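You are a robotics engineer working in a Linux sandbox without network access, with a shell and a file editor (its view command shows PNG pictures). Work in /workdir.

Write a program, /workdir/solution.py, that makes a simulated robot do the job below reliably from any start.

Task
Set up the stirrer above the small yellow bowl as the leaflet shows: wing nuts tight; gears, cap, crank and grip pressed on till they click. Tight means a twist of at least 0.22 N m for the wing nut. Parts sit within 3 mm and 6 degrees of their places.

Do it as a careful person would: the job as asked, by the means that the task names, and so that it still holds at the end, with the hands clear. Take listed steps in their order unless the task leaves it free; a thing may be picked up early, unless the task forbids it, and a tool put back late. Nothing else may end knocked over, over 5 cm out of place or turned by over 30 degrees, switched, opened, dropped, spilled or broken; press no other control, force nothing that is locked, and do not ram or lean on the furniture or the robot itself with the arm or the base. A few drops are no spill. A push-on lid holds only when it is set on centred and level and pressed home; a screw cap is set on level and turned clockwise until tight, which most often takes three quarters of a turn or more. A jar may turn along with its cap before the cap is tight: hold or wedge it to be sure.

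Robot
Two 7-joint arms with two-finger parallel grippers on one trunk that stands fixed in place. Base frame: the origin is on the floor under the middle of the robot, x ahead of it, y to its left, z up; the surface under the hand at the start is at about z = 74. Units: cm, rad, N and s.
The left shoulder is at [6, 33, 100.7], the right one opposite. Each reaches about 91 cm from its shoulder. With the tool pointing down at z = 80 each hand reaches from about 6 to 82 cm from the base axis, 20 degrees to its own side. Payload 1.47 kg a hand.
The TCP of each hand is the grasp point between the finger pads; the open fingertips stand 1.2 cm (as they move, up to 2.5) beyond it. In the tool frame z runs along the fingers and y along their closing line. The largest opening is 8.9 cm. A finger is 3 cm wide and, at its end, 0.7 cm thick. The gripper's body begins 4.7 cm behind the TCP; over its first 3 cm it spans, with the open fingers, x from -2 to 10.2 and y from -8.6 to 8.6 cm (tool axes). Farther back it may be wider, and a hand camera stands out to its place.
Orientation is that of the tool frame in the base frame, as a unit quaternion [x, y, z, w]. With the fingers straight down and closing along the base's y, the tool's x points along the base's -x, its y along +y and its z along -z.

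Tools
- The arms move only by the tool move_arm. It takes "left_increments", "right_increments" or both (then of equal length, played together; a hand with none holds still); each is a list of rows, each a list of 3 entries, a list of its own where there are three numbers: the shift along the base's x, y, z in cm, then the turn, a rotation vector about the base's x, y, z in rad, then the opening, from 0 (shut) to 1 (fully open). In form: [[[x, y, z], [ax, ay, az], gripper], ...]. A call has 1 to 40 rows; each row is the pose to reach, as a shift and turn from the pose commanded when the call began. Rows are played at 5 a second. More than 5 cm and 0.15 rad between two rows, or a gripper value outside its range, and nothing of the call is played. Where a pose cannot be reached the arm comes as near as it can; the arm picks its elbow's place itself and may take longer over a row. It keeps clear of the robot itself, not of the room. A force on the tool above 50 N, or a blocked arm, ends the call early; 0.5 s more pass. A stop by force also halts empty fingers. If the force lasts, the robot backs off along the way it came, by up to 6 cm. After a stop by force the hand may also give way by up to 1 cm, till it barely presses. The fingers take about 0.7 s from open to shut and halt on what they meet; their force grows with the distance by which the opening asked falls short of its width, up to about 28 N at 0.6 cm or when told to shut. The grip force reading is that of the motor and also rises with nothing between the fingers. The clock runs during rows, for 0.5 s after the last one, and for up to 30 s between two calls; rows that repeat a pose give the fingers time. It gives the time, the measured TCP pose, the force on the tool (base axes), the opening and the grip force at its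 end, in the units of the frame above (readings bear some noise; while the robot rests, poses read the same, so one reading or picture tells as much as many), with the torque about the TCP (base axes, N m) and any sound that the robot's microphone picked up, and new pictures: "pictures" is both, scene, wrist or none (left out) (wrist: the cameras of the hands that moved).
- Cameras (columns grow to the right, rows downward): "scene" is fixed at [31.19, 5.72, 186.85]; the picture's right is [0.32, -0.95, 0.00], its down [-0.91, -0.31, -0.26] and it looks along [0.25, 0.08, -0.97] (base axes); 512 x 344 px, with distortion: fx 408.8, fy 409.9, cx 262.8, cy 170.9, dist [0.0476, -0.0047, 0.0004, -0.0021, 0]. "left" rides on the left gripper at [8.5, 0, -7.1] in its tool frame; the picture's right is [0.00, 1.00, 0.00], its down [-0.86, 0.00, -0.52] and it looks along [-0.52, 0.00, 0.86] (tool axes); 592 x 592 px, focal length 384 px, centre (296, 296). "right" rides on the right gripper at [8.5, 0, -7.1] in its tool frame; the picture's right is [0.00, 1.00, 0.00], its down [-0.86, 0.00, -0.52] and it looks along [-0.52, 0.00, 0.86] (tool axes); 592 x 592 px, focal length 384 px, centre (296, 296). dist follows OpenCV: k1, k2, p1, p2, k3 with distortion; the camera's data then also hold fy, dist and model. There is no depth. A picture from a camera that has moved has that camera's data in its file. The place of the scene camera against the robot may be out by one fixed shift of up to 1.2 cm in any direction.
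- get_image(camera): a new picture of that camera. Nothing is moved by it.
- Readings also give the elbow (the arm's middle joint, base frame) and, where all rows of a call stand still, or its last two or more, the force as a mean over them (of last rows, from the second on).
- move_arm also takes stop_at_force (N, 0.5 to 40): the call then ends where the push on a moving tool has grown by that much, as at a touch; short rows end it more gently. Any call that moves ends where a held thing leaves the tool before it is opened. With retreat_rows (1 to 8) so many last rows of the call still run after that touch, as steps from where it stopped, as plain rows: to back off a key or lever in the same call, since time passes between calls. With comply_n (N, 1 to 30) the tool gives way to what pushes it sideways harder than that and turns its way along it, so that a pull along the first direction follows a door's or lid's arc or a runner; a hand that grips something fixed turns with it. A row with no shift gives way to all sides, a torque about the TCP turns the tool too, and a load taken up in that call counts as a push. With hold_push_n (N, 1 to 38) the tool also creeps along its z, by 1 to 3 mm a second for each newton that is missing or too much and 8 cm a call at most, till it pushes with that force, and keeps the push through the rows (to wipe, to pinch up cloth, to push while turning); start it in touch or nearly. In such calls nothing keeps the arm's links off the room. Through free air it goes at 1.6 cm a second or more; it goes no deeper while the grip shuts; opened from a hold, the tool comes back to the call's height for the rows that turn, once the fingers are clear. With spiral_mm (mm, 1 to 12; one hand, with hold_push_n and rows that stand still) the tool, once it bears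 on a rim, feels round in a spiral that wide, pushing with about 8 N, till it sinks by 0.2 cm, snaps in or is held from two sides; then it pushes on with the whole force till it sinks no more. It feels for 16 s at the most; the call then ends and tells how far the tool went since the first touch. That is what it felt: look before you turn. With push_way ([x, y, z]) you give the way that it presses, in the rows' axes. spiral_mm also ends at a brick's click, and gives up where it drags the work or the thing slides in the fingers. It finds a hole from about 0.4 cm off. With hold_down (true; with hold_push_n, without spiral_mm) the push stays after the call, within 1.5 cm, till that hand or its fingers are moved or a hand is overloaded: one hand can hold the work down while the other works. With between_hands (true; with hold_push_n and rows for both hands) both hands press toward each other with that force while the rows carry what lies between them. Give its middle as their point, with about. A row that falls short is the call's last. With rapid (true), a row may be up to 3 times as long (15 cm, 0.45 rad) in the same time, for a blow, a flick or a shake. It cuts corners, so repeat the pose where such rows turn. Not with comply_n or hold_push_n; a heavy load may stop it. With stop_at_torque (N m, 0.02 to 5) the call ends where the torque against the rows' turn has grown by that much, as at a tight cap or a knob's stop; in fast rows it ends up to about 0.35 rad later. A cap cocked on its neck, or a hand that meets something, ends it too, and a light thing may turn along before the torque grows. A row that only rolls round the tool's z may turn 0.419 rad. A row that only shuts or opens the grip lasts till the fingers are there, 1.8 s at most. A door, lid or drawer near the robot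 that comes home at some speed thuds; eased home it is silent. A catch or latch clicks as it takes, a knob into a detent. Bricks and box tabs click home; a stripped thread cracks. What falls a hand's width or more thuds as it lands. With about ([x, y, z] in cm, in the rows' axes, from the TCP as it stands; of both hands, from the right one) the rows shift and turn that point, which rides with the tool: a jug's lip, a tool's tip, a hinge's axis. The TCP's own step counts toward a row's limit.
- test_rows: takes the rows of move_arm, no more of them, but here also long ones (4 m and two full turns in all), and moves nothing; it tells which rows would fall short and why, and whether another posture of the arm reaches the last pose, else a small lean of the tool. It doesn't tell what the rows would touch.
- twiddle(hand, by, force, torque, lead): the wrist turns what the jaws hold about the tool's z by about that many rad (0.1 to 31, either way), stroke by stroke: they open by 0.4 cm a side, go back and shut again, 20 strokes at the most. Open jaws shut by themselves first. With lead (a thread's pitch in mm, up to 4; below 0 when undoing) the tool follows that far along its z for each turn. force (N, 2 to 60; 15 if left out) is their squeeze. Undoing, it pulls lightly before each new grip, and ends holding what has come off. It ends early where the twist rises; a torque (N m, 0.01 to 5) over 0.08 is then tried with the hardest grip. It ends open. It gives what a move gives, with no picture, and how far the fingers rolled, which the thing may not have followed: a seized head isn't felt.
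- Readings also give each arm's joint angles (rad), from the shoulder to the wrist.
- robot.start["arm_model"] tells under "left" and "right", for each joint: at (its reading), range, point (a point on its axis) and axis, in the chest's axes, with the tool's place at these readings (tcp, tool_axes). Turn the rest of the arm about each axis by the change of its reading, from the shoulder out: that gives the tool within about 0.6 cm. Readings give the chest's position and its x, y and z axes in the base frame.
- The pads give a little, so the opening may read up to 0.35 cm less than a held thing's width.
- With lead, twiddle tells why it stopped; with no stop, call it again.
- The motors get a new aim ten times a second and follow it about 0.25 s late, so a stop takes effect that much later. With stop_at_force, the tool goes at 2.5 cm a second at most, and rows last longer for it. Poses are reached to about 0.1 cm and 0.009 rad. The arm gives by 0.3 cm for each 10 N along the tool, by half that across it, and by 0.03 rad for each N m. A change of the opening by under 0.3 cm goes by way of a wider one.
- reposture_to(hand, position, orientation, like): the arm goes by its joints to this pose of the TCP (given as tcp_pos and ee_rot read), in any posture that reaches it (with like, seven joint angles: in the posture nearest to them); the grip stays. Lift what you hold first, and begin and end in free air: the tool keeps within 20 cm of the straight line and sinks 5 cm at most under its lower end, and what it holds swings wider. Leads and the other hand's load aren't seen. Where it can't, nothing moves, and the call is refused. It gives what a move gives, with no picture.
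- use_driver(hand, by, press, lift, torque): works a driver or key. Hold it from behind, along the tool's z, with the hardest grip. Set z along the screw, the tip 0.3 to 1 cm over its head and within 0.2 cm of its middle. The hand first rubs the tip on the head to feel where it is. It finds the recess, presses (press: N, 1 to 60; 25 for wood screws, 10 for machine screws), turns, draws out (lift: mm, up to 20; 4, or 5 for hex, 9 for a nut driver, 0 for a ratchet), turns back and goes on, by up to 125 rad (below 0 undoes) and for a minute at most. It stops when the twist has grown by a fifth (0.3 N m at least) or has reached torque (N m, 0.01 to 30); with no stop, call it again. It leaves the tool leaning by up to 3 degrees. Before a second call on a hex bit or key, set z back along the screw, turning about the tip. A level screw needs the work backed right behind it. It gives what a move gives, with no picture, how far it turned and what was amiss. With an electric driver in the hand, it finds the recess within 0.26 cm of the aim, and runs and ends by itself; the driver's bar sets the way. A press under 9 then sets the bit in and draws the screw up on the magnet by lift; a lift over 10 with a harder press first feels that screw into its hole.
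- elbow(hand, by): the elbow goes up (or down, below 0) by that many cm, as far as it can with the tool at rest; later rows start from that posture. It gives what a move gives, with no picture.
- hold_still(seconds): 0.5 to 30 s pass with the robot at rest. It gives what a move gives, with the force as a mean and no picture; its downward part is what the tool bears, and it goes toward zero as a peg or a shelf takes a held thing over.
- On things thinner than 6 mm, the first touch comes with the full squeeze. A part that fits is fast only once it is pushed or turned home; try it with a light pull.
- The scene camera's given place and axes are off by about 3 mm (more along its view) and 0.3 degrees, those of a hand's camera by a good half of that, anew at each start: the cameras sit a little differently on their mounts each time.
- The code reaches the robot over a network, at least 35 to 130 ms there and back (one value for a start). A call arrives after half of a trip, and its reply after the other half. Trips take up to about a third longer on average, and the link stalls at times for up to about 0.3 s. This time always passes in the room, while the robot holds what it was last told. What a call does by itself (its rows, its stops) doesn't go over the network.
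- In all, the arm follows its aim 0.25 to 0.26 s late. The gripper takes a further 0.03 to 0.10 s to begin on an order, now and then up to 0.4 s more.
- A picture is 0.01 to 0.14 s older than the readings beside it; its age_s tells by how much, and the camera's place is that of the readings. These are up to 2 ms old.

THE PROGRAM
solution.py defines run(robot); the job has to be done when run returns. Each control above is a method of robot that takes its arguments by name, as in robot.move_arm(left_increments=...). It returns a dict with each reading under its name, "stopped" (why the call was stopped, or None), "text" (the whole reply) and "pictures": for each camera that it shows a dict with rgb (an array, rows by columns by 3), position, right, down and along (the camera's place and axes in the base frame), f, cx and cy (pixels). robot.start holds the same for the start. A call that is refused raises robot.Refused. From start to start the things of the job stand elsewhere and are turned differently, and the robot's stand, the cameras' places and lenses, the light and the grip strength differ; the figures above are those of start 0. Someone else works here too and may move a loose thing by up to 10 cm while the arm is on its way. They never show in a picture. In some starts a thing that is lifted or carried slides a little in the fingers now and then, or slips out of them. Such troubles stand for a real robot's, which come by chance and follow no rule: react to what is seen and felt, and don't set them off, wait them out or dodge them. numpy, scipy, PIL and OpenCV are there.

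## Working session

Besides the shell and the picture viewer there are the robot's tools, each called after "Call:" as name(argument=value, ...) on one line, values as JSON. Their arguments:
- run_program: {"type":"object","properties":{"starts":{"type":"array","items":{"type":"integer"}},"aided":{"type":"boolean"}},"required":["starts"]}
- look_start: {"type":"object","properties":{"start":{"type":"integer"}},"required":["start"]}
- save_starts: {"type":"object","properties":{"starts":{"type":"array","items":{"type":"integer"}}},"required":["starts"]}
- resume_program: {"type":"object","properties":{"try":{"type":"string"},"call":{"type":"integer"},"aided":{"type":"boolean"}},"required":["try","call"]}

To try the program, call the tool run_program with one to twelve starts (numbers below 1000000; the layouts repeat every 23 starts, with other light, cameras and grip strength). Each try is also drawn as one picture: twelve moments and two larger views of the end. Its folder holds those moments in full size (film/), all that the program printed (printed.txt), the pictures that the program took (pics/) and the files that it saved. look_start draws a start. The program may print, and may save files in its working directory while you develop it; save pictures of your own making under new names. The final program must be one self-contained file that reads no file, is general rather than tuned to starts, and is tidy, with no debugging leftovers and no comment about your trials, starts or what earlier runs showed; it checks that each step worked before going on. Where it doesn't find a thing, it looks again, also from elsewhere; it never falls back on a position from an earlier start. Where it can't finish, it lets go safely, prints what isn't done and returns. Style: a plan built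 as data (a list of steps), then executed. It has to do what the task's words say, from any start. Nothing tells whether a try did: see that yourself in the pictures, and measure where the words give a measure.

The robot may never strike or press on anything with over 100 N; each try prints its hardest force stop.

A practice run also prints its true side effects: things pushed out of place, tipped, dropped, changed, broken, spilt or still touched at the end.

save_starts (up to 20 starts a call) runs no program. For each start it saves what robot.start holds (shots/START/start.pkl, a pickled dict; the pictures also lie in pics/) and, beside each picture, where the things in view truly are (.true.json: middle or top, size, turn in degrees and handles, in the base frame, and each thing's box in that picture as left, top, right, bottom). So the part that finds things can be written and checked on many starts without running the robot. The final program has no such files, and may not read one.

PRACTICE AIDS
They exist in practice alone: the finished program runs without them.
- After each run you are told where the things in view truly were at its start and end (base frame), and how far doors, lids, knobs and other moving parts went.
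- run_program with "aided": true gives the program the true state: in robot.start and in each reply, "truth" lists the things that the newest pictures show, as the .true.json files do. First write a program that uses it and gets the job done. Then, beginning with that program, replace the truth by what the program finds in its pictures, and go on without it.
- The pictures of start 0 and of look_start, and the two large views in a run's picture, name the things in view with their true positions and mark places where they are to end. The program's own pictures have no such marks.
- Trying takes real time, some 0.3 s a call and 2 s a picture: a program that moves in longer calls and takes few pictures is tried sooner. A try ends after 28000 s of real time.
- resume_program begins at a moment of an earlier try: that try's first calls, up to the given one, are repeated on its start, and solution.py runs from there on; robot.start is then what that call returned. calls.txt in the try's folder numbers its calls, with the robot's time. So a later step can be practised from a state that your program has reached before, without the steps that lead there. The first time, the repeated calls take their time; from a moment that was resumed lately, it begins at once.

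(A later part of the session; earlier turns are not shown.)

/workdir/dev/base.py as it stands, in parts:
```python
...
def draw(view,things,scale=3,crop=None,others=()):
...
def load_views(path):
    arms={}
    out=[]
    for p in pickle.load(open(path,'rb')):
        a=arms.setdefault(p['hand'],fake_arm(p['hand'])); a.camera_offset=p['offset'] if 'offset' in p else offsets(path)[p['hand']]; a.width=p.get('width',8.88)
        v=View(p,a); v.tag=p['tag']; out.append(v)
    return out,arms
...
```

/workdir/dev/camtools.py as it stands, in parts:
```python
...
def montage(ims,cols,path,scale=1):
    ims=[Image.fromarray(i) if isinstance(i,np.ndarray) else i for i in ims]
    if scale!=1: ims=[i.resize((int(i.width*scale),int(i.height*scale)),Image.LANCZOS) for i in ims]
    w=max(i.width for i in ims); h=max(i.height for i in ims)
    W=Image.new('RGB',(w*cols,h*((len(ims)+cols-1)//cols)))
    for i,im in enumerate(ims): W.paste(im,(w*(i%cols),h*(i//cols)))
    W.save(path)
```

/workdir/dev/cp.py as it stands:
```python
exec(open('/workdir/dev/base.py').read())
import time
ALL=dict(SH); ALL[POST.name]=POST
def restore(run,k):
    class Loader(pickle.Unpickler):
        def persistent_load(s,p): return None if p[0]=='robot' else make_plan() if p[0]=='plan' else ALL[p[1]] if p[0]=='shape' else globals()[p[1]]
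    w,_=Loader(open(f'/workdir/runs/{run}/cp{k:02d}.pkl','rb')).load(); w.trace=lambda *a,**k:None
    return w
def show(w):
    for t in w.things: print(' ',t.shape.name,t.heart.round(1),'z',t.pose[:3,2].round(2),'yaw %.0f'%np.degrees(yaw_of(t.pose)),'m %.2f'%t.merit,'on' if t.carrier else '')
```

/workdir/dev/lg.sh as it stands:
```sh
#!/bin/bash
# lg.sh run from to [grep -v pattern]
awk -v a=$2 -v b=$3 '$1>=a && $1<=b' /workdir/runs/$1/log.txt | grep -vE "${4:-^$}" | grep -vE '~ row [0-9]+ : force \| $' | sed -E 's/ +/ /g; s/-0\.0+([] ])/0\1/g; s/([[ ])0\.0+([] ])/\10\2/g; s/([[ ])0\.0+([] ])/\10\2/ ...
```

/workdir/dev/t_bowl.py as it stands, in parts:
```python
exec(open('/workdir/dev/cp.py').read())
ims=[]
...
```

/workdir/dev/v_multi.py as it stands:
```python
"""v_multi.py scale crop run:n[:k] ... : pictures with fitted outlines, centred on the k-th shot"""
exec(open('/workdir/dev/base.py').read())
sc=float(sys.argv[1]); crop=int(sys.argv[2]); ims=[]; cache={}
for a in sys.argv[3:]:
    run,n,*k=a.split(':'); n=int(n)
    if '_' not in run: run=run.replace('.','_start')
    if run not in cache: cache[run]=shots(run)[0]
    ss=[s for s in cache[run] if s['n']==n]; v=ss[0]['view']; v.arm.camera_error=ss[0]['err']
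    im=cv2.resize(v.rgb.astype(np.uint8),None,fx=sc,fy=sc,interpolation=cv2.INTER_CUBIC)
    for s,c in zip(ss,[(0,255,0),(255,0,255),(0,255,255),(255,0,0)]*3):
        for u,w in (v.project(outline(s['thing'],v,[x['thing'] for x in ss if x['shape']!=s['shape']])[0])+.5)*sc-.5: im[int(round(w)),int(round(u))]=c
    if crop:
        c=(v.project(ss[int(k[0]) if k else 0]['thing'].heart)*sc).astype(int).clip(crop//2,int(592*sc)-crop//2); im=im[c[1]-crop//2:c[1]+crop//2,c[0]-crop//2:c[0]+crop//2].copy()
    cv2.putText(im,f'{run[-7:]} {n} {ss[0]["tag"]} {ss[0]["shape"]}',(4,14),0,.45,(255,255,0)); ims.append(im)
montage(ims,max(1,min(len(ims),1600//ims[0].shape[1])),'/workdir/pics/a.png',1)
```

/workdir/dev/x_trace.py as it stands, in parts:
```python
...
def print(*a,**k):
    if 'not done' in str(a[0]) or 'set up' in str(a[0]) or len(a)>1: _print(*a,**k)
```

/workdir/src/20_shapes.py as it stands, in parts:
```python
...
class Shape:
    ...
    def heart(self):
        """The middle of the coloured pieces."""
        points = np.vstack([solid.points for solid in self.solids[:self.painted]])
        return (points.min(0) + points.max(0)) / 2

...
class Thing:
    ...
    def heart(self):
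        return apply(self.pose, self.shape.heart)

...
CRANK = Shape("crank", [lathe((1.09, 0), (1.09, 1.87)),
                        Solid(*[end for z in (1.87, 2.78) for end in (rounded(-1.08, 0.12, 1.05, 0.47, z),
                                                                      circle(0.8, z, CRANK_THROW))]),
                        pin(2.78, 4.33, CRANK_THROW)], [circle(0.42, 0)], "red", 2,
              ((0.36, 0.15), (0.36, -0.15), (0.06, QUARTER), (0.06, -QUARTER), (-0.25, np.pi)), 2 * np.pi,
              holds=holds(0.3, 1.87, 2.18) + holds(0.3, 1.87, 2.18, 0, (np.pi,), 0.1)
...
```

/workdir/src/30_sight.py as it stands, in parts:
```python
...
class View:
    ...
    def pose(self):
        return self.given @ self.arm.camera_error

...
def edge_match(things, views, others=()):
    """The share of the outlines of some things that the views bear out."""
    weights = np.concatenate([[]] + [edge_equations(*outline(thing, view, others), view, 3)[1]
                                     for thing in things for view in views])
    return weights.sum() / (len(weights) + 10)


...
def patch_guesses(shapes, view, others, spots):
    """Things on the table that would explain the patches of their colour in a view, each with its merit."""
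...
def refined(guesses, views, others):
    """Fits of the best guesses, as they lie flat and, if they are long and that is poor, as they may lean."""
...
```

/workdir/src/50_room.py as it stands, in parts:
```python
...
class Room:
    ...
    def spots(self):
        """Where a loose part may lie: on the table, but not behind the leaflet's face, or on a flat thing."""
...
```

```bash
cd /workdir; for s in 156 157 158 159; do echo == $s; TQ=1 dev/lg.sh 032_start$s 0 1800 | grep -E 'COCK|lean gear d\[[^0]|right (left|right)|righted|!!|T (red|white) beater.* 8[56]\.[0-9]\] .* [0-9]{2}$|askew' | cut -c1-110; done; TQ=1 dev/lg.sh 032_start156 1470 1600 | grep -vE ' T (short|rim|long|wing|small|stirrer b)'
```

```text
== 156
353 askew -1.1
356 askew 1.1
551 !! the left arm was stopped: stopped in row 1 (left hand): the force on the tool changed by as much as was
553 !! the left arm was stopped: stopped in row 1 (left hand): the force on the tool changed by as much as was
554 !! the left arm was stopped: stopped in row 1 (left hand): the force on the tool changed by as much as was
556 !! the left arm was stopped: stopped in row 1 (left hand): the force on the tool changed by as much as was
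558 !! the left arm was stopped: stopped in row 1 (left hand): the force on the tool changed by as much as was
723 askew -.1
725 askew 1.0
918 COCK left gear 150 [-1.22 .66 .27][-7.7 -13.1 0] [-.5 -.5 -.3] [-.01 .05 -.05]
921 T white beater [64.6, 26.0, 85.0] 88.0 14
956 COCK right gear 241 [-.84 -1.32 .31][13.0 -7.0 -.1] [-.6 -3.0 -.6] [-.18 .06 0]
1006 COCK cap -55 [.65 -.85 0][9.6 7.3 .8] [-.3 -1.6 1.4] [-.17 -.05 .02]
1042 !! the crank is not where it was
1082 !! the crank is not where it was
1133 !! the fingers missed the crank
1200 COCK crank 134 [.18 -.07 -.82][-1.3 -1.4 0] [.4 .7 1.6] [.16 .11 .01]
1267 !! the crank is not where it was
1281 !! the crank is not where it was
1445 COCK grip 155 [-2.43 1.13 .70][-6.7 -14.0 -.2] [0 -.9 1.6] [-.03 .05 -.01]
1449 T red beater [64.5, 20.5, 85.5] 175.0 14
1453 lean gear d[-.37 .16 .42][-5.5 -13.2 0] edge .20 col .58 #100
1453 right left cost 1.32 steep .47
1471 righted gear w .02 F[3.9 -1.7 1.7] T[-.04 -.04 .01]
1472 !! the red beater stood aslant
1481 T red beater [64.6, 20.5, 85.5] 174.0 14
1481 lean gear d[-.37 .15 .42][-5.5 -13.2 0] edge .22 col .60 #101
1481 right left cost 1.40 steep .47
1501 righted gear w 0 F[1.7 -1.1 .3] T[-.05 -.08 0]
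1503 !! the red beater stood aslant
1511 T red beater [64.6, 20.8, 85.5] -180.0 15
1511 lean gear d[-.38 -.15 .43][5.4 -13.2 0] edge .15 col .62 #102
1511 right left cost .82 steep .32
1523 righted gear w .02 F[3.1 .7 1.4] T[.05 -.03 -.02]
1525 !! the red beater stood aslant
1534 T red beater [63.4, 21.8, 86.8] -162.0 39
1539 askew 28.9
1545 askew 28.9
1563 !! the crank was askew
1568 askew .3
== 157
80 !! the fingers missed the bridge
406 askew 1.6
408 askew .9
713 askew 1.6
716 askew 1.4
872 COCK left gear 155 [-1.35 .60 .34][-6.5 -14.1 0] [-.1 2.3 -.1] [.15 -.02 .04]
912 COCK right gear 151 [-1.00 .54 .18][-7.7 -13.8 -.2] [.9 -.2 6.6] [.08 -.01 .04]
1019 COCK cap 211 [-.93 -.57 .03][6.8 -10.8 0] [.8 -2.1 -1.2] [-.21 0 -.05]
1081 COCK crank 334 [1.76 -.85 .57][6.8 13.5 -.2] [2.8 .2 .3] [-.01 -.16 -.08]
1120 COCK grip 268 [-.12 -2.58 -1.18][15.9 -.3 0] [-.1 -1.4 1.3] [-.06 .07 .08]
1125 T red beater [50.0, 17.8, 85.5] -88.0 15
1129 right left cost .81 steep .32
1141 righted gear w .01 F[-.1 .2 .1] T[.03 .01 -.01]
1144 !! the red beater stood aslant
1150 askew 7.0
1157 askew 7.2
1175 !! the crank was askew
1179 askew -.0
== 158
256 !! the fingers missed the rim clamp
396 !! the right rim clamp does not go on
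541 askew -.4
544 askew .2
835 askew -1.5
837 askew 1.1
950 COCK left gear 121 [-.74 1.28 .38][-12.6 -8.1 0] [-.7 3.4 -.4] [.16 .08 .03]
988 COCK right gear 190 [-1.46 -.21 .30][2.6 -14.7 0] [-1.6 .5 -2.3] [.02 .16 .03]
991 T red beater [50.4, 27.3, 85.5] -91.0 12
994 lean gear d[-.41 0 .42][0 -14.3 0] edge .18 col .88 #75
994 right left cost .33 steep .25
1006 righted gear w 0 F[.5 0 -.3] T[-.01 -.03 -.01]
1009 !! the red beater stood aslant
1052 COCK cap 142 [-1.19 1.04 .22][-9.6 -12.8 -.5] [.4 -.5 7.0] [.01 -.02 .02]
1097 COCK crank 214 [-1.55 -1.09 .38][8.5 -12.6 0] [.9 -.5 -1.7] [-.05 -.02 -.02]
1101 T red beater [50.4, 27.6, 85.5] -103.0 15
1105 lean gear d[-.29 -.29 .42][10.2 -10.1 0] edge .29 col .69 #86
1105 right left cost .98 steep .25
1119 righted gear w 0 F[-.4 .2 -.3] T[.02 .01 -.01]
1122 !! the red beater stood aslant
1156 COCK grip 284 [.58 -2.50 -1.12][14.9 3.9 .1] [1.1 -1.8 1.3] [-.14 -.02 .02]
1159 T red beater [49.8, 27.9, 85.5] -105.0 16
1163 lean gear d[.16 -.38 .45][13.2 5.5 0] edge .19 col .68 #92
1163 right left cost .60 steep .25
1175 righted gear w 0 F[.1 .7 -.6] T[.01 -.02 .05]
1178 !! the red beater stood aslant
1184 askew -9.4
1190 askew -9.1
1208 !! the crank was askew
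1212 askew .3
== 159
84 !! the fingers missed the white beater
518 askew -1.1
520 askew .6
818 askew -1.1
821 askew -1.7
938 COCK left gear 79 [.22 1.35 .31][-15.1 2.8 .1] [-1.4 2.4 -2.3] [.18 .09 -.04]
942 T white beater [49.8, 22.2, 85.0] -163.0 13
945 right left cost .27 steep .25
957 righted gear w 0 F[-.7 -1.1 -.5] T[.01 -.01 -.02]
960 !! the white beater stood aslant
1000 COCK right gear 291 [.48 -1.23 .19][14.3 5.4 .4] [-1.3 -1.3 9.1] [-.16 .08 .02]
1044 COCK cap 195 [-1.57 -.47 .15][4.3 -15.3 0] [2.6 1.1 5.8] [.02 -.07 .04]
1053 lean gear d[-.41 0 .45][0 -14.3 0] edge .25 col .80 #76
1053 right left cost .44 steep .25
1067 righted gear w .03 F[.1 -.2 1.3] T[-.01 0 0]
1069 !! the white beater stood aslant
1120 COCK crank 400 [-.75 -.61 7.81][-10.1 11.7 0] [.9 -.1 .1] [0 .02 -.01]
1266 COCK grip 277 [.26 -2.26 -1.00][15.0 1.3 .1] [-.1 -1.0 4.7] [.01 -.01 0]
1274 right left cost .98 steep .47
1289 righted gear w .01 F[-.3 3.9 1.3] T[.08 0 -.05]
1292 !! the red beater stood aslant
1298 askew -31.8
1306 askew -30.8
1325 !! the crank was askew
1328 askew .1
1471 ~ | left hand out of reach, approached as far as the arm can: row 10 (row 10: the arm is stretched; short by .3 cm and .035 r
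1471 righted gear w .02 F[3.9 -1.7 1.7] T[-.04 -.04 .01]
1472 ~ | left hand out of reach, approached as far as the arm can: row 1 (row 1: the arm is stretched; short by .9 cm and 0 rad)
1472 ~ | left hand out of reach, approached as far as the arm can: row 1 (row 1: the arm is stretched; short by 1.6 cm and 0 rad)
1472 !! the red beater stood aslant
1472 way -.8 3.0 3.0
1481 T red beater [64.6, 20.5, 85.5] 174.0 14
1481 T beater gear [63.3, 21.0, 90.8] -52.0 14
1481 turned crank d[.06 .10 0][0 .1 -33.7] edge .11 col .49 #101
1481 stirrer .37 895 [-.02 .02 0. 0. ]
1481 lean gear d[0 0 0][0 0 0] edge .16 col .34 #101
1481 lean gear d[-.37 .15 .42][-5.5 -13.2 0] edge .22 col .60 #101
1481 right left cost 1.40 steep .47
1481 way 3.0 3.0 1.4
1501 ~ | left hand out of reach, approached as far as the arm can: row 9 (row 9: the arm is stretched; short by .3 cm and .017 rad
1501 righted gear w 0 F[1.7 -1.1 .3] T[-.05 -.08 0]
1502 ~ | left hand out of reach, approached as far as the arm can: row 1 (row 1: the arm is stretched; short by 1.0 cm and 0 rad)
1503 ~ | left hand out of reach, approached as far as the arm can: row 1 (row 1: the arm is stretched; short by 1.1 cm and 0 rad)
1503 !! the red beater stood aslant
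1503 way -.7 3.0 3.0
1511 T red beater [64.6, 20.8, 85.5] -180.0 15
1511 T white beater [64.0, 26.3, 84.4] -152.0 0
1511 T beater gear [63.2, 20.6, 90.8] -45.0 15
1511 T beater gear [64.0, 26.3, 90.3] 150.0 0
1511 T spindle cap [64.0, 26.3, 92.1] -28.0 0
1511 turned crank d[-.02 -.10 0][0 0 -21.4] edge .10 col .50 #102
1511 stirrer .37 914 [ .04 -.02 0. -0. ]
1511 lean gear d[0 0 0][0 0 0] edge .16 col .76 #102
1511 lean gear d[-.38 -.15 .43][5.4 -13.2 0] edge .15 col .62 #102
1511 right left cost .82 steep .32
1523 righted gear w .02 F[3.1 .7 1.4] T[.05 -.03 -.02]
1524 ~ | left hand out of reach, approached as far as the arm can: row 1 (row 1: the arm is stretched; short by .9 cm and 0 rad)
1525 ~ | left hand out of reach, approached as far as the arm can: row 1 (row 1: the arm is stretched; short by 1.1 cm and 0 rad)
1525 !! the red beater stood aslant
1525 way -.7 3.0 3.0
1534 T red beater [63.4, 21.8, 86.8] -162.0 39
1534 T white beater [64.0, 26.4, 84.4] -163.0 0
1534 T beater gear [65.0, 18.7, 91.0] -23.0 39
1534 T beater gear [64.0, 26.4, 90.3] 140.0 0
1534 T spindle cap [64.0, 26.4, 92.1] -38.0 0
1534 turned crank d[.03 .07 0][0 0 29.1] edge .22 col .50 #103
1534 stirrer .40 904 [-.02 -0. 0. 0. ]
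1534 lean gear d[0 0 0][0 0 0] edge .19 col .79 #103
1534 lean gear d[0 0 0][0 0 0] edge .14 col .48 #103
1539 turned crank d[-.03 -.11 0][0 0 -.6] edge .14 col .34 #104
1539 stirrer .40 854 [-.02 0. -0. -0. ]
1539 turned crank d[-.02 -.10 0][0 0 -.2] edge .14 col .34 #104
1539 askew 28.9
1545 turned crank d[-.02 -.02 0][0 0 -10.2] edge .13 col .38 #105
1545 stirrer .36 869 [.04 .01 0. 0. ]
1545 turned crank d[-.02 -.10 0][0 0 -10.2] edge .13 col .38 #105
1545 askew 28.9
1563 !! the crank was askew
1568 turned crank d[.09 -.03 0][.1 0 28.8] edge .10 col .35 #106
1568 stirrer .35 823 [-.03 -.02 0. -0. ]
1568 turned crank d[.09 -.01 0][.1 0 30.6] edge .09 col .35 #106
1568 askew .3
```

```bash
cd /workdir; TQ=1 dev/lg.sh 032_start156 520 585 | grep -vE ' T (short|rim|long|small|stirrer b)'; echo; dev/lg.sh 032_start156 1015 1300 | grep -vE ' T (short|rim|long|wing|small|stirrer b|red|white|beater|spindle)|sunk|stirrer \.|lean' | cut -c1-110
```

```text
522 closed wing nut w 1.79 F[-.1 -.2 .2] T[0 -.02 .01]
522 anchor wing nut d[.02 -.10 .01][0 0 .1] edge .56 col .39 #40
524 way 2.2 3.0 .3
541 T wing nut [50.2, 54.0, 79.6] 0 0
541 held wing nut d[.02 -.02 0][0 0 0] edge .55 col .30 #41
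545 down wing nut d[.04 -.02 .03][0 0 0] w 1.79 F[0 .1 .8] T[0 .02 -.01]
550 route .1 wing nut left True hold 0 cost .03 steep 0 open 3.8 at [50.0 54.0 74.0]
550 way -.6 2.8 3.0
551 !! the left arm was stopped: stopped in row 1 (left hand): the force on the tool changed by as much as was asked; the commande
551 route .2 wing nut left True hold 0 cost .20 steep 0 open 3.8 at [50.0 54.0 74.0]
551 way -.6 2.8 3.0
553 !! the left arm was stopped: stopped in row 1 (left hand): the force on the tool changed by as much as was asked; the commande
553 route .8 wing nut left True hold 0 cost .73 steep 0 open 3.8 at [50.0 54.0 74.0]
553 way -.7 3.0 3.0
554 !! the left arm was stopped: stopped in row 1 (left hand): the force on the tool changed by as much as was asked; the commande
554 route .9 wing nut left True hold 0 cost .90 steep 0 open 3.8 at [50.0 54.0 74.0]
554 way -.7 3.0 3.0
556 !! the left arm was stopped: stopped in row 1 (left hand): the force on the tool changed by as much as was asked; the commande
556 route 1.5 wing nut left True hold 0 cost 1.44 steep 0 open 3.8 at [50.0 54.0 74.0]
556 way -.2 3.0 3.0
558 !! the left arm was stopped: stopped in row 1 (left hand): the force on the tool changed by as much as was asked; the commande
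558 route 1.6 wing nut left True hold 0 cost 1.60 steep 0 open 3.8 at [50.0 54.0 74.0]
558 way 0 3.0 3.0
570 hover wing nut d[.20 .01 0][0 0 -.4] edge .71 col .57 #42
576 closed wing nut w 1.81 F[-.1 .1 -.2] T[-.01 .01 .02]
576 anchor wing nut d[.03 -.01 0][0 0 0] edge .59 col .34 #43

1029 hover crank d[-.16 .71 0][0 0 .2] edge .19 col .52 #74
1042 search 20 
1042 !! the crank is not where it was
1042 route crank left False hold 2 cost 1.71 steep .74 open 8.9 at [69.6 -10.6 77.4]
1067 hover crank d[-.08 .10 0][0 0 2.4] edge .15 col .48 #75
1082 search 20 
1082 !! the crank is not where it was
1082 route crank left False hold 2 cost 2.46 steep .76 open 8.9 at [69.7 -10.5 77.4]
1096 way 3.0 3.0 1.7
1105 hover crank d[-.09 .09 0][0 0 1.1] edge .14 col .48 #76
1114 closed crank w 7.66 F[-.1 -.1 1.2]
1116 way 1.7 3.0 3.0
1133 search 20 
1133 !! the fingers missed the crank
1133 route crank left False hold 2 cost 3.13 steep .74 open 8.9 at [69.7 -10.7 77.4]
1146 way 3.0 3.0 1.6
1155 hover crank d[-.16 .24 0][0 0 4.5] edge .15 col .47 #77
1163 closed crank w 6.58 F[.9 .3 1.9]
1163 anchor crank d[-.04 .08 .01][.6 .1 2.2] edge .09 col .53 #78
1194 T stirrer crank [50.5, 59.2, 79.4] 26.0 102
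1194 held crank d[0 0 0][0 0 0] edge .11 col .52 #79
1198 down crank d[.08 -.02 2.70][0 -.1 .1] w 6.52 F[1.2 0 .2]
1200 COCK crank 134 [.18 -.07 -.82][-1.3 -1.4 0] [.4 .7 1.6] [.16 .11 .01]
1211 search 20 
1211 route crank left False hold 3 cost 1.01 steep .33 open 8.9 at [48.6 56.0 75.1]
1219 hover crank d[.94 .39 0][0 0 -.2] edge .80 col .62 #80
1226 closed crank w 6.87 F[.1 .3 .1]
1226 anchor crank d[.01 -.04 0][.1 -.1 0] edge .78 col .49 #81
1239 T stirrer crank [50.0, 60.1, 81.3] -135.0 12
1239 held crank d[.03 -.04 .04][.1 -.2 -.1] edge .48 col .73 #82
1243 down crank d[.04 -.04 2.67][-.2 0 -.1] w 6.87 F[.2 .3 0]
1252 search 20 
1252 route crank left False hold 3 cost 2.48 steep 1.11 open 8.9 at [50.0 61.0 77.0]
1262 hover crank d[-.17 .80 0][0 0 -5.7] edge .17 col .42 #83
1267 search 20 
1267 !! the crank is not where it was
1267 route crank left False hold 3 cost 3.18 steep 1.11 open 8.9 at [50.0 61.0 77.0]
1277 hover crank d[-.23 .83 0][0 0 .2] edge .19 col .48 #84
1281 search 20 
1281 !! the crank is not where it was
1281 route crank left False hold 3 cost 3.88 steep 1.11 open 8.9 at [49.9 60.8 77.0]
1291 hover crank d[-.11 .82 0][0 0 -.9] edge .19 col .50 #85
1298 closed crank w 6.63 F[.1 .1 .2]
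1298 anchor crank d[-.32 .13 0][.4 .7 3.1] edge .15 col .16 #86
```

```bash
cd /workdir; export OMP_NUM_THREADS=1 OPENBLAS_NUM_THREADS=1; grep -E 'T stirrer crank' runs/032_start156/log.txt | head -12;  dev/lg.sh 032_start156 500 524 | head; dev/lg.sh 032_start156 1298 1420 | grep -vE ' T (short|rim|long|wing|small|stirrer b|red|white|beater|spindle)|sunk|stirrer \.|lean' | cut -c1-110; python dev/v_multi.py 1.6 400 032.156:74 032.156:77 032.156:83 032.156:86 032.156:41
```

```text
 1194       T stirrer crank [50.5, 59.2, 79.4] 26.0 102
 1239       T stirrer crank [50.0, 60.1, 81.3] -135.0 12
 1311       T stirrer crank [49.5, 59.0, 79.1] -30.0 99
 1350       T stirrer crank [50.0, 60.2, 81.3] -136.0 12
 1413       T stirrer crank [64.0, 18.4, 93.5] -90.0 0
504 ~ row 15 : the torque grew by the amount asked | 
504 stroke wing nut d[.02 -.04 -.07][-.2 -.3 -52.1] w 1.69 F[.6 .5 .8]
508 T stirrer base [64.1, 23.7, 81.7] 90.0 0
508 T stirrer bridge [64.1, 23.6, 87.3] -90.0 0
508 T rim clamp [64.0, 35.1, 84.0] -90.0 0
508 T rim clamp [64.2, 12.2, 84.1] 90.0 1
508 T wing nut [64.0, 36.5, 89.0] 165.0 0
508 stirrer .74 278 [-.09 -.04 0. -0. ]
508 mounted wing nut d[.02 .10 .04][.2 -.1 2.8] edge .33 col .48 #38
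508 carrier tips d[0 .09 0][0 0 0] edge .50 #38
1298 closed crank w 6.63 F[.1 .1 .2]
1298 anchor crank d[-.32 .13 0][.4 .7 3.1] edge .15 col .16 #86
1311 T stirrer crank [49.5, 59.0, 79.1] -30.0 99
1311 held crank d[.01 -.01 0][0 0 0] edge .07 col .19 #87
1315 down crank d[.04 .03 2.68][.3 .1 0] w 6.63 F[.3 .2 .6]
1325 search 20 
1325 route crank left False hold 3 cost 1.01 steep .33 open 8.9 at [45.3 58.6 75.1]
1331 hover crank d[-.02 -.09 0][0 0 .4] edge .82 col .54 #88
1338 closed crank w 6.95 F[0 -.1 .1]
1338 anchor crank d[-.01 -.03 .01][0 0 0] edge .74 col .43 #89
1350 T stirrer crank [50.0, 60.2, 81.3] -136.0 12
1350 held crank d[.05 -.04 .02][.1 -.1 0] edge .51 col .74 #90
1354 down crank d[-.03 -.04 2.63][.1 .1 -.1] w 6.95 F[-.4 .7 -.6]
1362 search 20 
1362 route .4 crank left True hold 0 cost .15 steep .22 open 4.2 at [50.4 60.3 74.4]
1367 hover crank d[0 -.02 0][0 0 0] edge .83 col .94 #91
1373 closed crank w 2.20 F[.2 .1 0]
1373 anchor crank d[.01 -.04 0][-.1 0 .3] edge .80 col .88 #92
1385 held crank d[-.01 .01 0][0 0 -.1] edge .67 col .94 #93
1385 carrier tips d[-.04 .10 0][0 0 0] edge .54 #93
1390 above crank d[-.06 .02 -.01][.3 0 .2] w 2.20 F[0 -.3 -.6]
1396 ~ row 6 : force | heard: snap
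1400 mounted crank d[-.06 .02 .04][.1 -.2 0] edge .81 col .77 #94
1400 carrier tips d[0 0 0][0 0 0] edge 0 #94
1400 carrier tips d[0 -.02 0][0 0 0] edge .62 #94
1403 turned crank d[-.02 .02 0][-.1 0 .1] edge .72 col .90 #95
1403 == cp16 call 643 grip
1403 route .2 grip left True hold 0 cost .16 steep 0 open 4.5 at [50.1 23.1 74.0]
1413 T stirrer crank [64.0, 18.4, 93.5] -90.0 0
1413 hover grip d[-.06 -.04 0][0 0 0] edge .75 col .55 #96
```

View /workdir/pics/a.png

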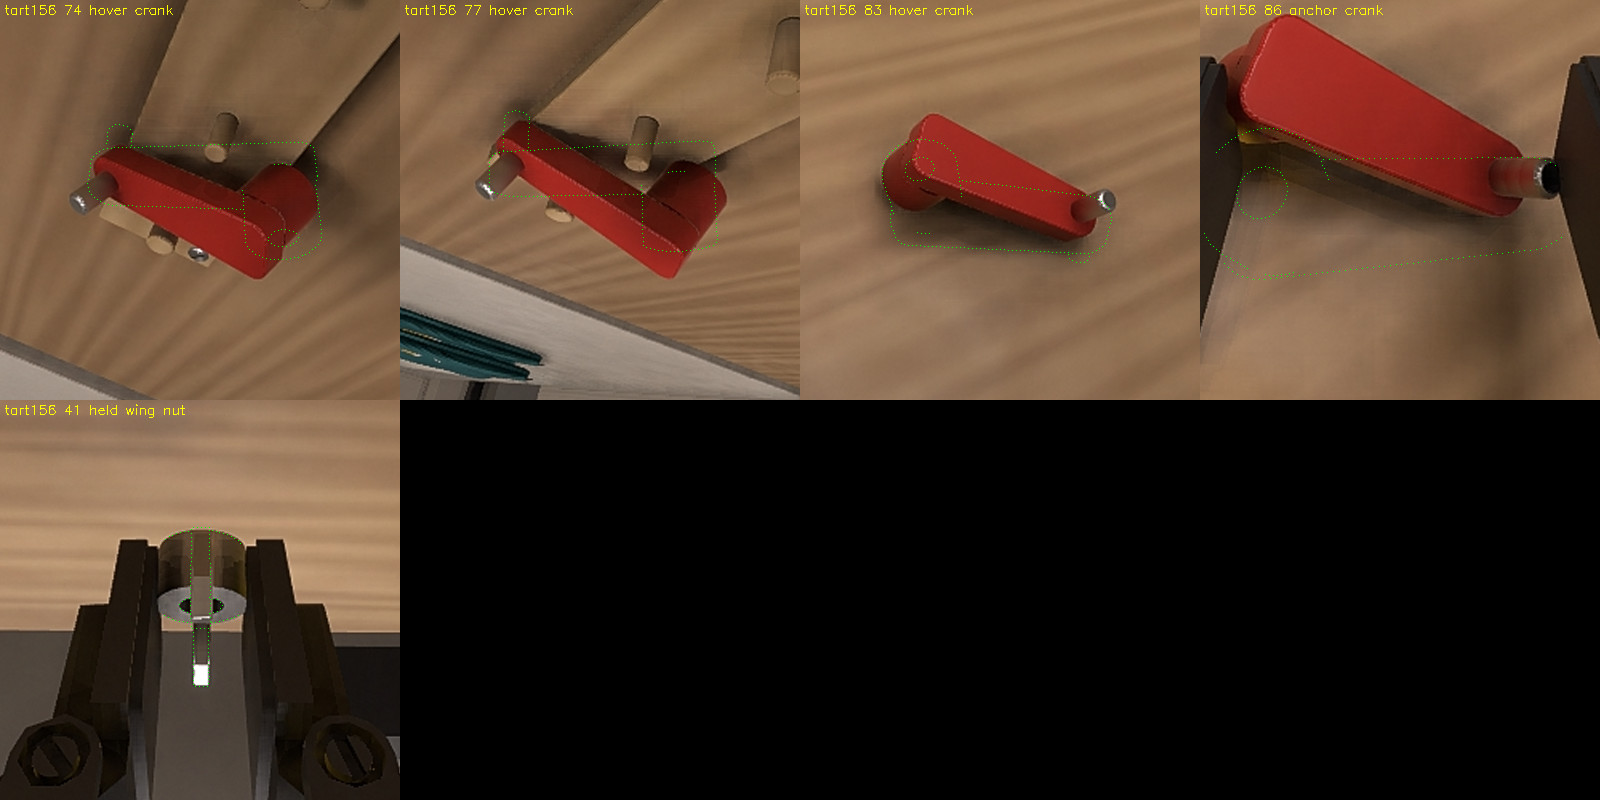

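```bash
cd /workdir; export OMP_NUM_THREADS=1 OPENBLAS_NUM_THREADS=1; ls runs/032_start156/*.pkl | xargs -n1 basename | tr '\n' ' '; cat dev/t_det3.py; cat > /tmp/t.py <<'E'
exec(open('/workdir/dev/cp.py').read())
w=restore('032_start156',15); w.things=[t for t in w.things if t.shape is not CRANK]
ims=[]
for k in 1,5:
    views,arms=load_views(f'/workdir/runs/032_start156/search{k}.pkl')
    for n,a in arms.items(): b=getattr(w,n); a.camera_error=b.camera_error; a.tint=b.tint
    G=[g for v in views for g in patch_guesses([CRANK],v,w.things,w.spots())]
    print([(round(m,2),t.pose[:3,2].round(2)) for m,t in G])
    C=sorted(refined(G,views,w.things),key=lambda t:-t.merit)
    for t in C[:6]: print(k,t.heart.round(1),t.pose[:3,2].round(2),round(t.merit,2),round(edge_match([t],views,w.things),2))
    ims+=[draw(v,C[:1],3,380) for v in views]
montage(ims,4,'/workdir/pics/a.png',1)
E
python /tmp/t.py
```

```text
cp00.pkl cp01.pkl cp02.pkl cp03.pkl cp04.pkl cp05.pkl cp06.pkl cp07.pkl cp08.pkl cp09.pkl cp10.pkl cp11.pkl cp12.pkl cp13.pkl cp14.pkl cp15.pkl cp16.pkl offsets.pkl search1.pkl search2.pkl search3.pkl search4.pkl search5.pkl search6.pkl search7.pkl search8.pkl search9.pkl shots.pkl views.pkl """t_det3.py run... : the survey of some runs again, against the truth of their layouts"""
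exec(open('/workdir/dev/t_det.py').read().split("if __name__")[0].replace("def fake","def fake"))
class FA(types.SimpleNamespace): __hash__=object.__hash__; __eq__=object.__eq__
_fa=fake_arm
def fake_arm(name='left'): return FA(**vars(_fa(name)))
Room.trace=lambda *a,**k:None
for r in sys.argv[1:]:
    i=int(r.split('start')[1])%23; V,A=load_views(f'/workdir/runs/{r}/views.pkl'); V=[v for v in V if v.tag=='s']; t0=time.time()
    w=detect(i,V,A); T=w.things
    s=f'{r[4:]} L{i} n={len(T)} '+' '.join(f'{x:.2f}' for a in w.arms for x in a.tint)+' '+' '.join(f'{t.shape.name[:2]}{100*t.merit:.0f}' for t in T if t.shape in LOOSE and t.merit<.5)
    for g in truth(i):
        if g['name'] not in NM: continue
        c=[centre(t)-g['centre'] for t in T if t.shape is NM[g['name']]]
        e=min(c,key=np.linalg.norm) if c else np.ones(3)*99
        if np.linalg.norm(e)>.3: s+=f' !{g["name"]}{e.round(1)}'
    print(s,flush=True)
[(np.float64(0.96), array([-0.38, -0.04,  0.93])), (np.float64(0.83), array([-0.23, -0.3 ,  0.93])), (np.float64(0.65), array([-0.64,  0.77,  0.  ])), (np.float64(0.64), array([ 0.34, -0.94,  0.  ])), (np.float64(0.85), array([-0.21, -0.12, -0.97])), (np.float64(0.95), array([-0.38, -0.04,  0.93])), (np.float64(0.86), array([-0.23, -0.3 ,  0.93])), (np.float64(0.62), array([-0.64,  0.77,  0.  ])), (np.float64(0.63), array([ 0.34, -0.94,  0.  ])), (np.float64(0.88), array([-0.21, -0.12, -0.97]))]
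1 [ 67.2 -11.7  76.3] [-0.22 -0.12 -0.97] 0.5 0.35
1 [ 67.4 -11.6  76.3] [-0.22 -0.12 -0.97] 0.49 0.34
1 [ 66.6 -11.5  75. ] [ 0.37 -0.93 -0.  ] 0.38 0.28
1 [ 66.5 -11.6  75. ] [ 0.37 -0.93 -0.  ] 0.37 0.25
1 [ 67.1 -12.4  75. ] [-0.62  0.78 -0.  ] 0.32 0.19
1 [ 66.9 -12.5  75. ] [-0.63  0.77 -0.  ] 0.28 0.15
[(np.float64(0.85), array([-0.34, -0.17,  0.93])), (np.float64(0.86), array([-0.11, -0.36,  0.93])), (np.float64(0.65), array([-0.94,  0.35,  0.  ])), (np.float64(0.62), array([ 0.76, -0.65,  0.  ])), (np.float64(0.78), array([-0.13, -0.21, -0.97])), (np.float64(0.88), array([-0.34, -0.17,  0.93])), (np.float64(0.87), array([-0.11, -0.36,  0.93])), (np.float64(0.64), array([-0.86,  0.51,  0.  ])), (np.float64(0.6), array([ 0.76, -0.65,  0.  ])), (np.float64(0.85), array([-0.16, -0.19, -0.97]))]
5 [49.2 59.1 74.9] [-0.33 -0.19  0.93] 0.75 0.75
5 [48.9 59.3 74.9] [-0.1  -0.37  0.93] 0.59 0.48
5 [49.  59.2 76.3] [-0.13 -0.21 -0.97] 0.53 0.42
5 [49.1 59.2 76.3] [-0.15 -0.19 -0.97] 0.46 0.32
5 [49.  58.5 75. ] [-0.85  0.53 -0.  ] 0.38 0.28
5 [48.3 59.2 75. ] [ 0.79 -0.61  0.  ] 0.31 0.2
```

View /workdir/pics/a.png

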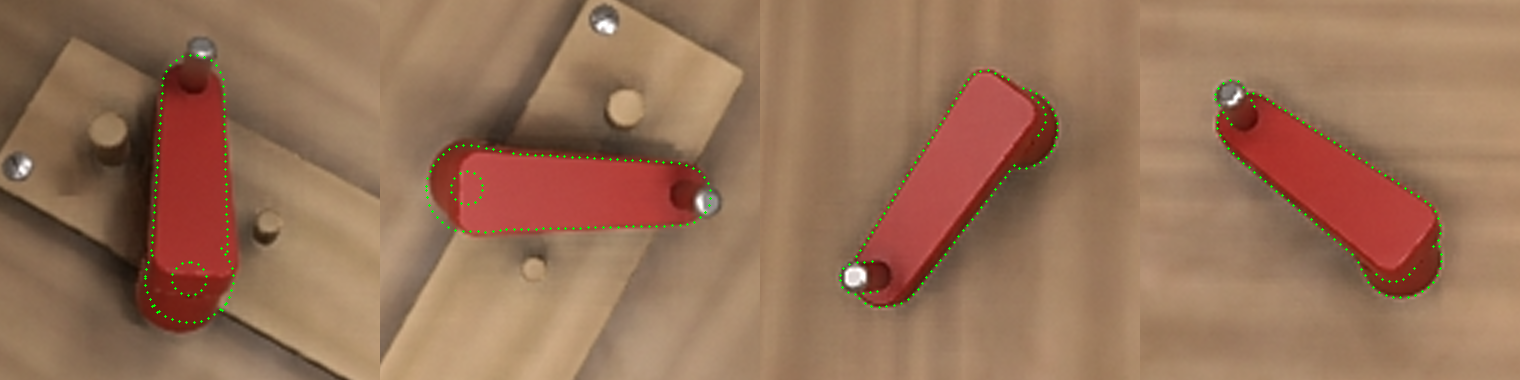

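```bash
cd /workdir; ls; wc -l src/*.py; cat src/00_head.py src/10_geometry.py
```

```text
dev
pics
runs
shots
solution.py
src
src_old1
src_old2
src_old3
src_old4
src_old5
src_old6
src_old7
src_old8
src_old9
start0
    12 src/00_head.py
   140 src/10_geometry.py
   214 src/20_shapes.py
   517 src/30_sight.py
   191 src/40_arm.py
   282 src/50_room.py
   225 src/60_grasps.py
   808 src/70_work.py
    36 src/80_plan.py
  2425 total
"""Sets up the bowl stirrer as its leaflet shows."""

import functools
import itertools
import math
from dataclasses import dataclass, field

import cv2
import numpy as np
from scipy.spatial import ConvexHull, cKDTree
from scipy.spatial.transform import Rotation

# ---------------------------------------------------------------- geometry

X, Y, Z = np.eye(3)
TABLE = 74.0


def unit(vector):
    return np.asarray(vector, float) / np.linalg.norm(vector)


def frame(position=(0, 0, 0), rotation=np.eye(3)):
    pose = np.eye(4)
    pose[:3, :3], pose[:3, 3] = rotation, position
    return pose


def shift(x=0.0, y=0.0, z=0.0):
    return frame((x, y, z))


def turn(vector):
    return frame(rotation=Rotation.from_rotvec(vector).as_matrix())


def inverse(pose):
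    return np.linalg.inv(pose)


def turned_about(axis, angle):
    """The move that turns things about a frame's z."""
    return axis @ turn(Z * angle) @ inverse(axis)


def apply(pose, points):
    return np.asarray(points) @ pose[:3, :3].T + pose[:3, 3]


def rotation_vector(pose):
    return Rotation.from_matrix(pose[:3, :3]).as_rotvec()


def difference(new, old):
    """Shift and turn, in the base's axes, that lead from one pose to another."""
    return np.r_[new[:3, 3] - old[:3, 3], rotation_vector(new[:3, :3] @ old[:3, :3].T)]


def moved(pose, step):
    """The pose after a shift and a turn about its own origin, in the base's axes."""
    return frame(pose[:3, 3] + step[:3], turn(step[3:])[:3, :3] @ pose[:3, :3])


def alike(one, other, margin=1.5):
    """Whether two poses are within a margin in cm, with turns counted at 12 cm."""
    return np.linalg.norm(difference(one, other) * (1, 1, 1, 12, 12, 12)) < margin


def yaw_of(pose):
    return math.atan2(pose[1, 0], pose[0, 0])


def wrap(angle, period=2 * np.pi):
    return (angle + period / 2) % period - period / 2


def inset(points, borders):
    """How far each point lies within some straight borders, seen from above."""
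    return -(np.asarray(points)[..., :2] @ borders[:, :2].T + borders[:, 2]).max(-1)


def circle(radius, z, x=0.0, y=0.0):
    angles = np.linspace(0, 2 * np.pi, 24 if radius < 2 else 60, endpoint=False)
    radius *= 1 + angles[1] ** 2 / 12
    return np.c_[x + radius * np.cos(angles), y + radius * np.sin(angles), np.full_like(angles, z)]


def rounded(x0, x1, half, corner, z):
    """Outline of a rectangle with round corners."""
    angles = np.linspace(0, np.pi / 2, 4)
    centres = [(x1 - corner, half - corner), (x0 + corner, half - corner),
               (x0 + corner, corner - half), (x1 - corner, corner - half)]
    return np.array([(x + corner * np.cos(a + k * np.pi / 2), y + corner * np.sin(a + k * np.pi / 2), z)
                     for k, (x, y) in enumerate(centres) for a in angles])


def corners(xs, ys, zs):
    return np.array(list(itertools.product(xs, ys, zs)), float)


class Solid:
    """The convex hull of some points."""

    def __init__(self, *groups):
        points = np.vstack(groups)
        hull = ConvexHull(points)
        self.points = points[hull.vertices]
        self.faces = points[hull.simplices]
        self.planes = np.unique(hull.equations.round(5), axis=0)
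        self.centre = (points.min(0) + points.max(0)) / 2
        self.radius = np.linalg.norm(points - self.centre, axis=1).max()

    def distance(self, points):
        return (points @ self.planes[:, :3].T + self.planes[:, 3]).max(-1)

    def hides(self, eye, points, margin):
        """Which of the points cannot be seen from the eye."""
        rays = points - eye
        nearest = np.clip(rays @ (self.centre - eye) / (rays ** 2).sum(1), 0, 1)[:, None] * rays + eye
        hidden = np.linalg.norm(nearest - self.centre, axis=1) < self.radius + margin
        if hidden.any():
            outside = self.planes[:, :3] @ eye + self.planes[:, 3] - margin
            rate = rays[hidden] @ self.planes[:, :3].T + 1e-9
            when = -outside / rate
            enter = np.where(rate < 0, when, 0).max(1)
            hidden[hidden] = enter < np.minimum(np.where(rate > 0, when, 1).min(1), 1)
        return hidden

    def surface(self, spacing):
        """Points spread over the surface."""
        points = []
        for a, b, c in self.faces:
            n = int(max(np.linalg.norm([b - a, c - a, c - b], axis=1)) / spacing) + 1
            i, j = np.nonzero(np.add.outer(np.arange(n + 1), np.arange(n + 1)) <= n)
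            points.append(a + np.outer(i / n, b - a) + np.outer(j / n, c - a))
        points = np.vstack(points)
        return points[np.unique((points / spacing).round(), axis=0, return_index=True)[1]]


def lathe(*profile, x=0.0):
    """A solid of revolution from pairs of radius and height."""
    return Solid(*[circle(radius, z, x) for radius, z in profile])


def slab(x0, x1, half, corner, z0, z1):
    return Solid(rounded(x0, x1, half, corner, z0), rounded(x0, x1, half, corner, z1))


def box(xs, ys, zs):
    return Solid(corners(xs, ys, zs))
```

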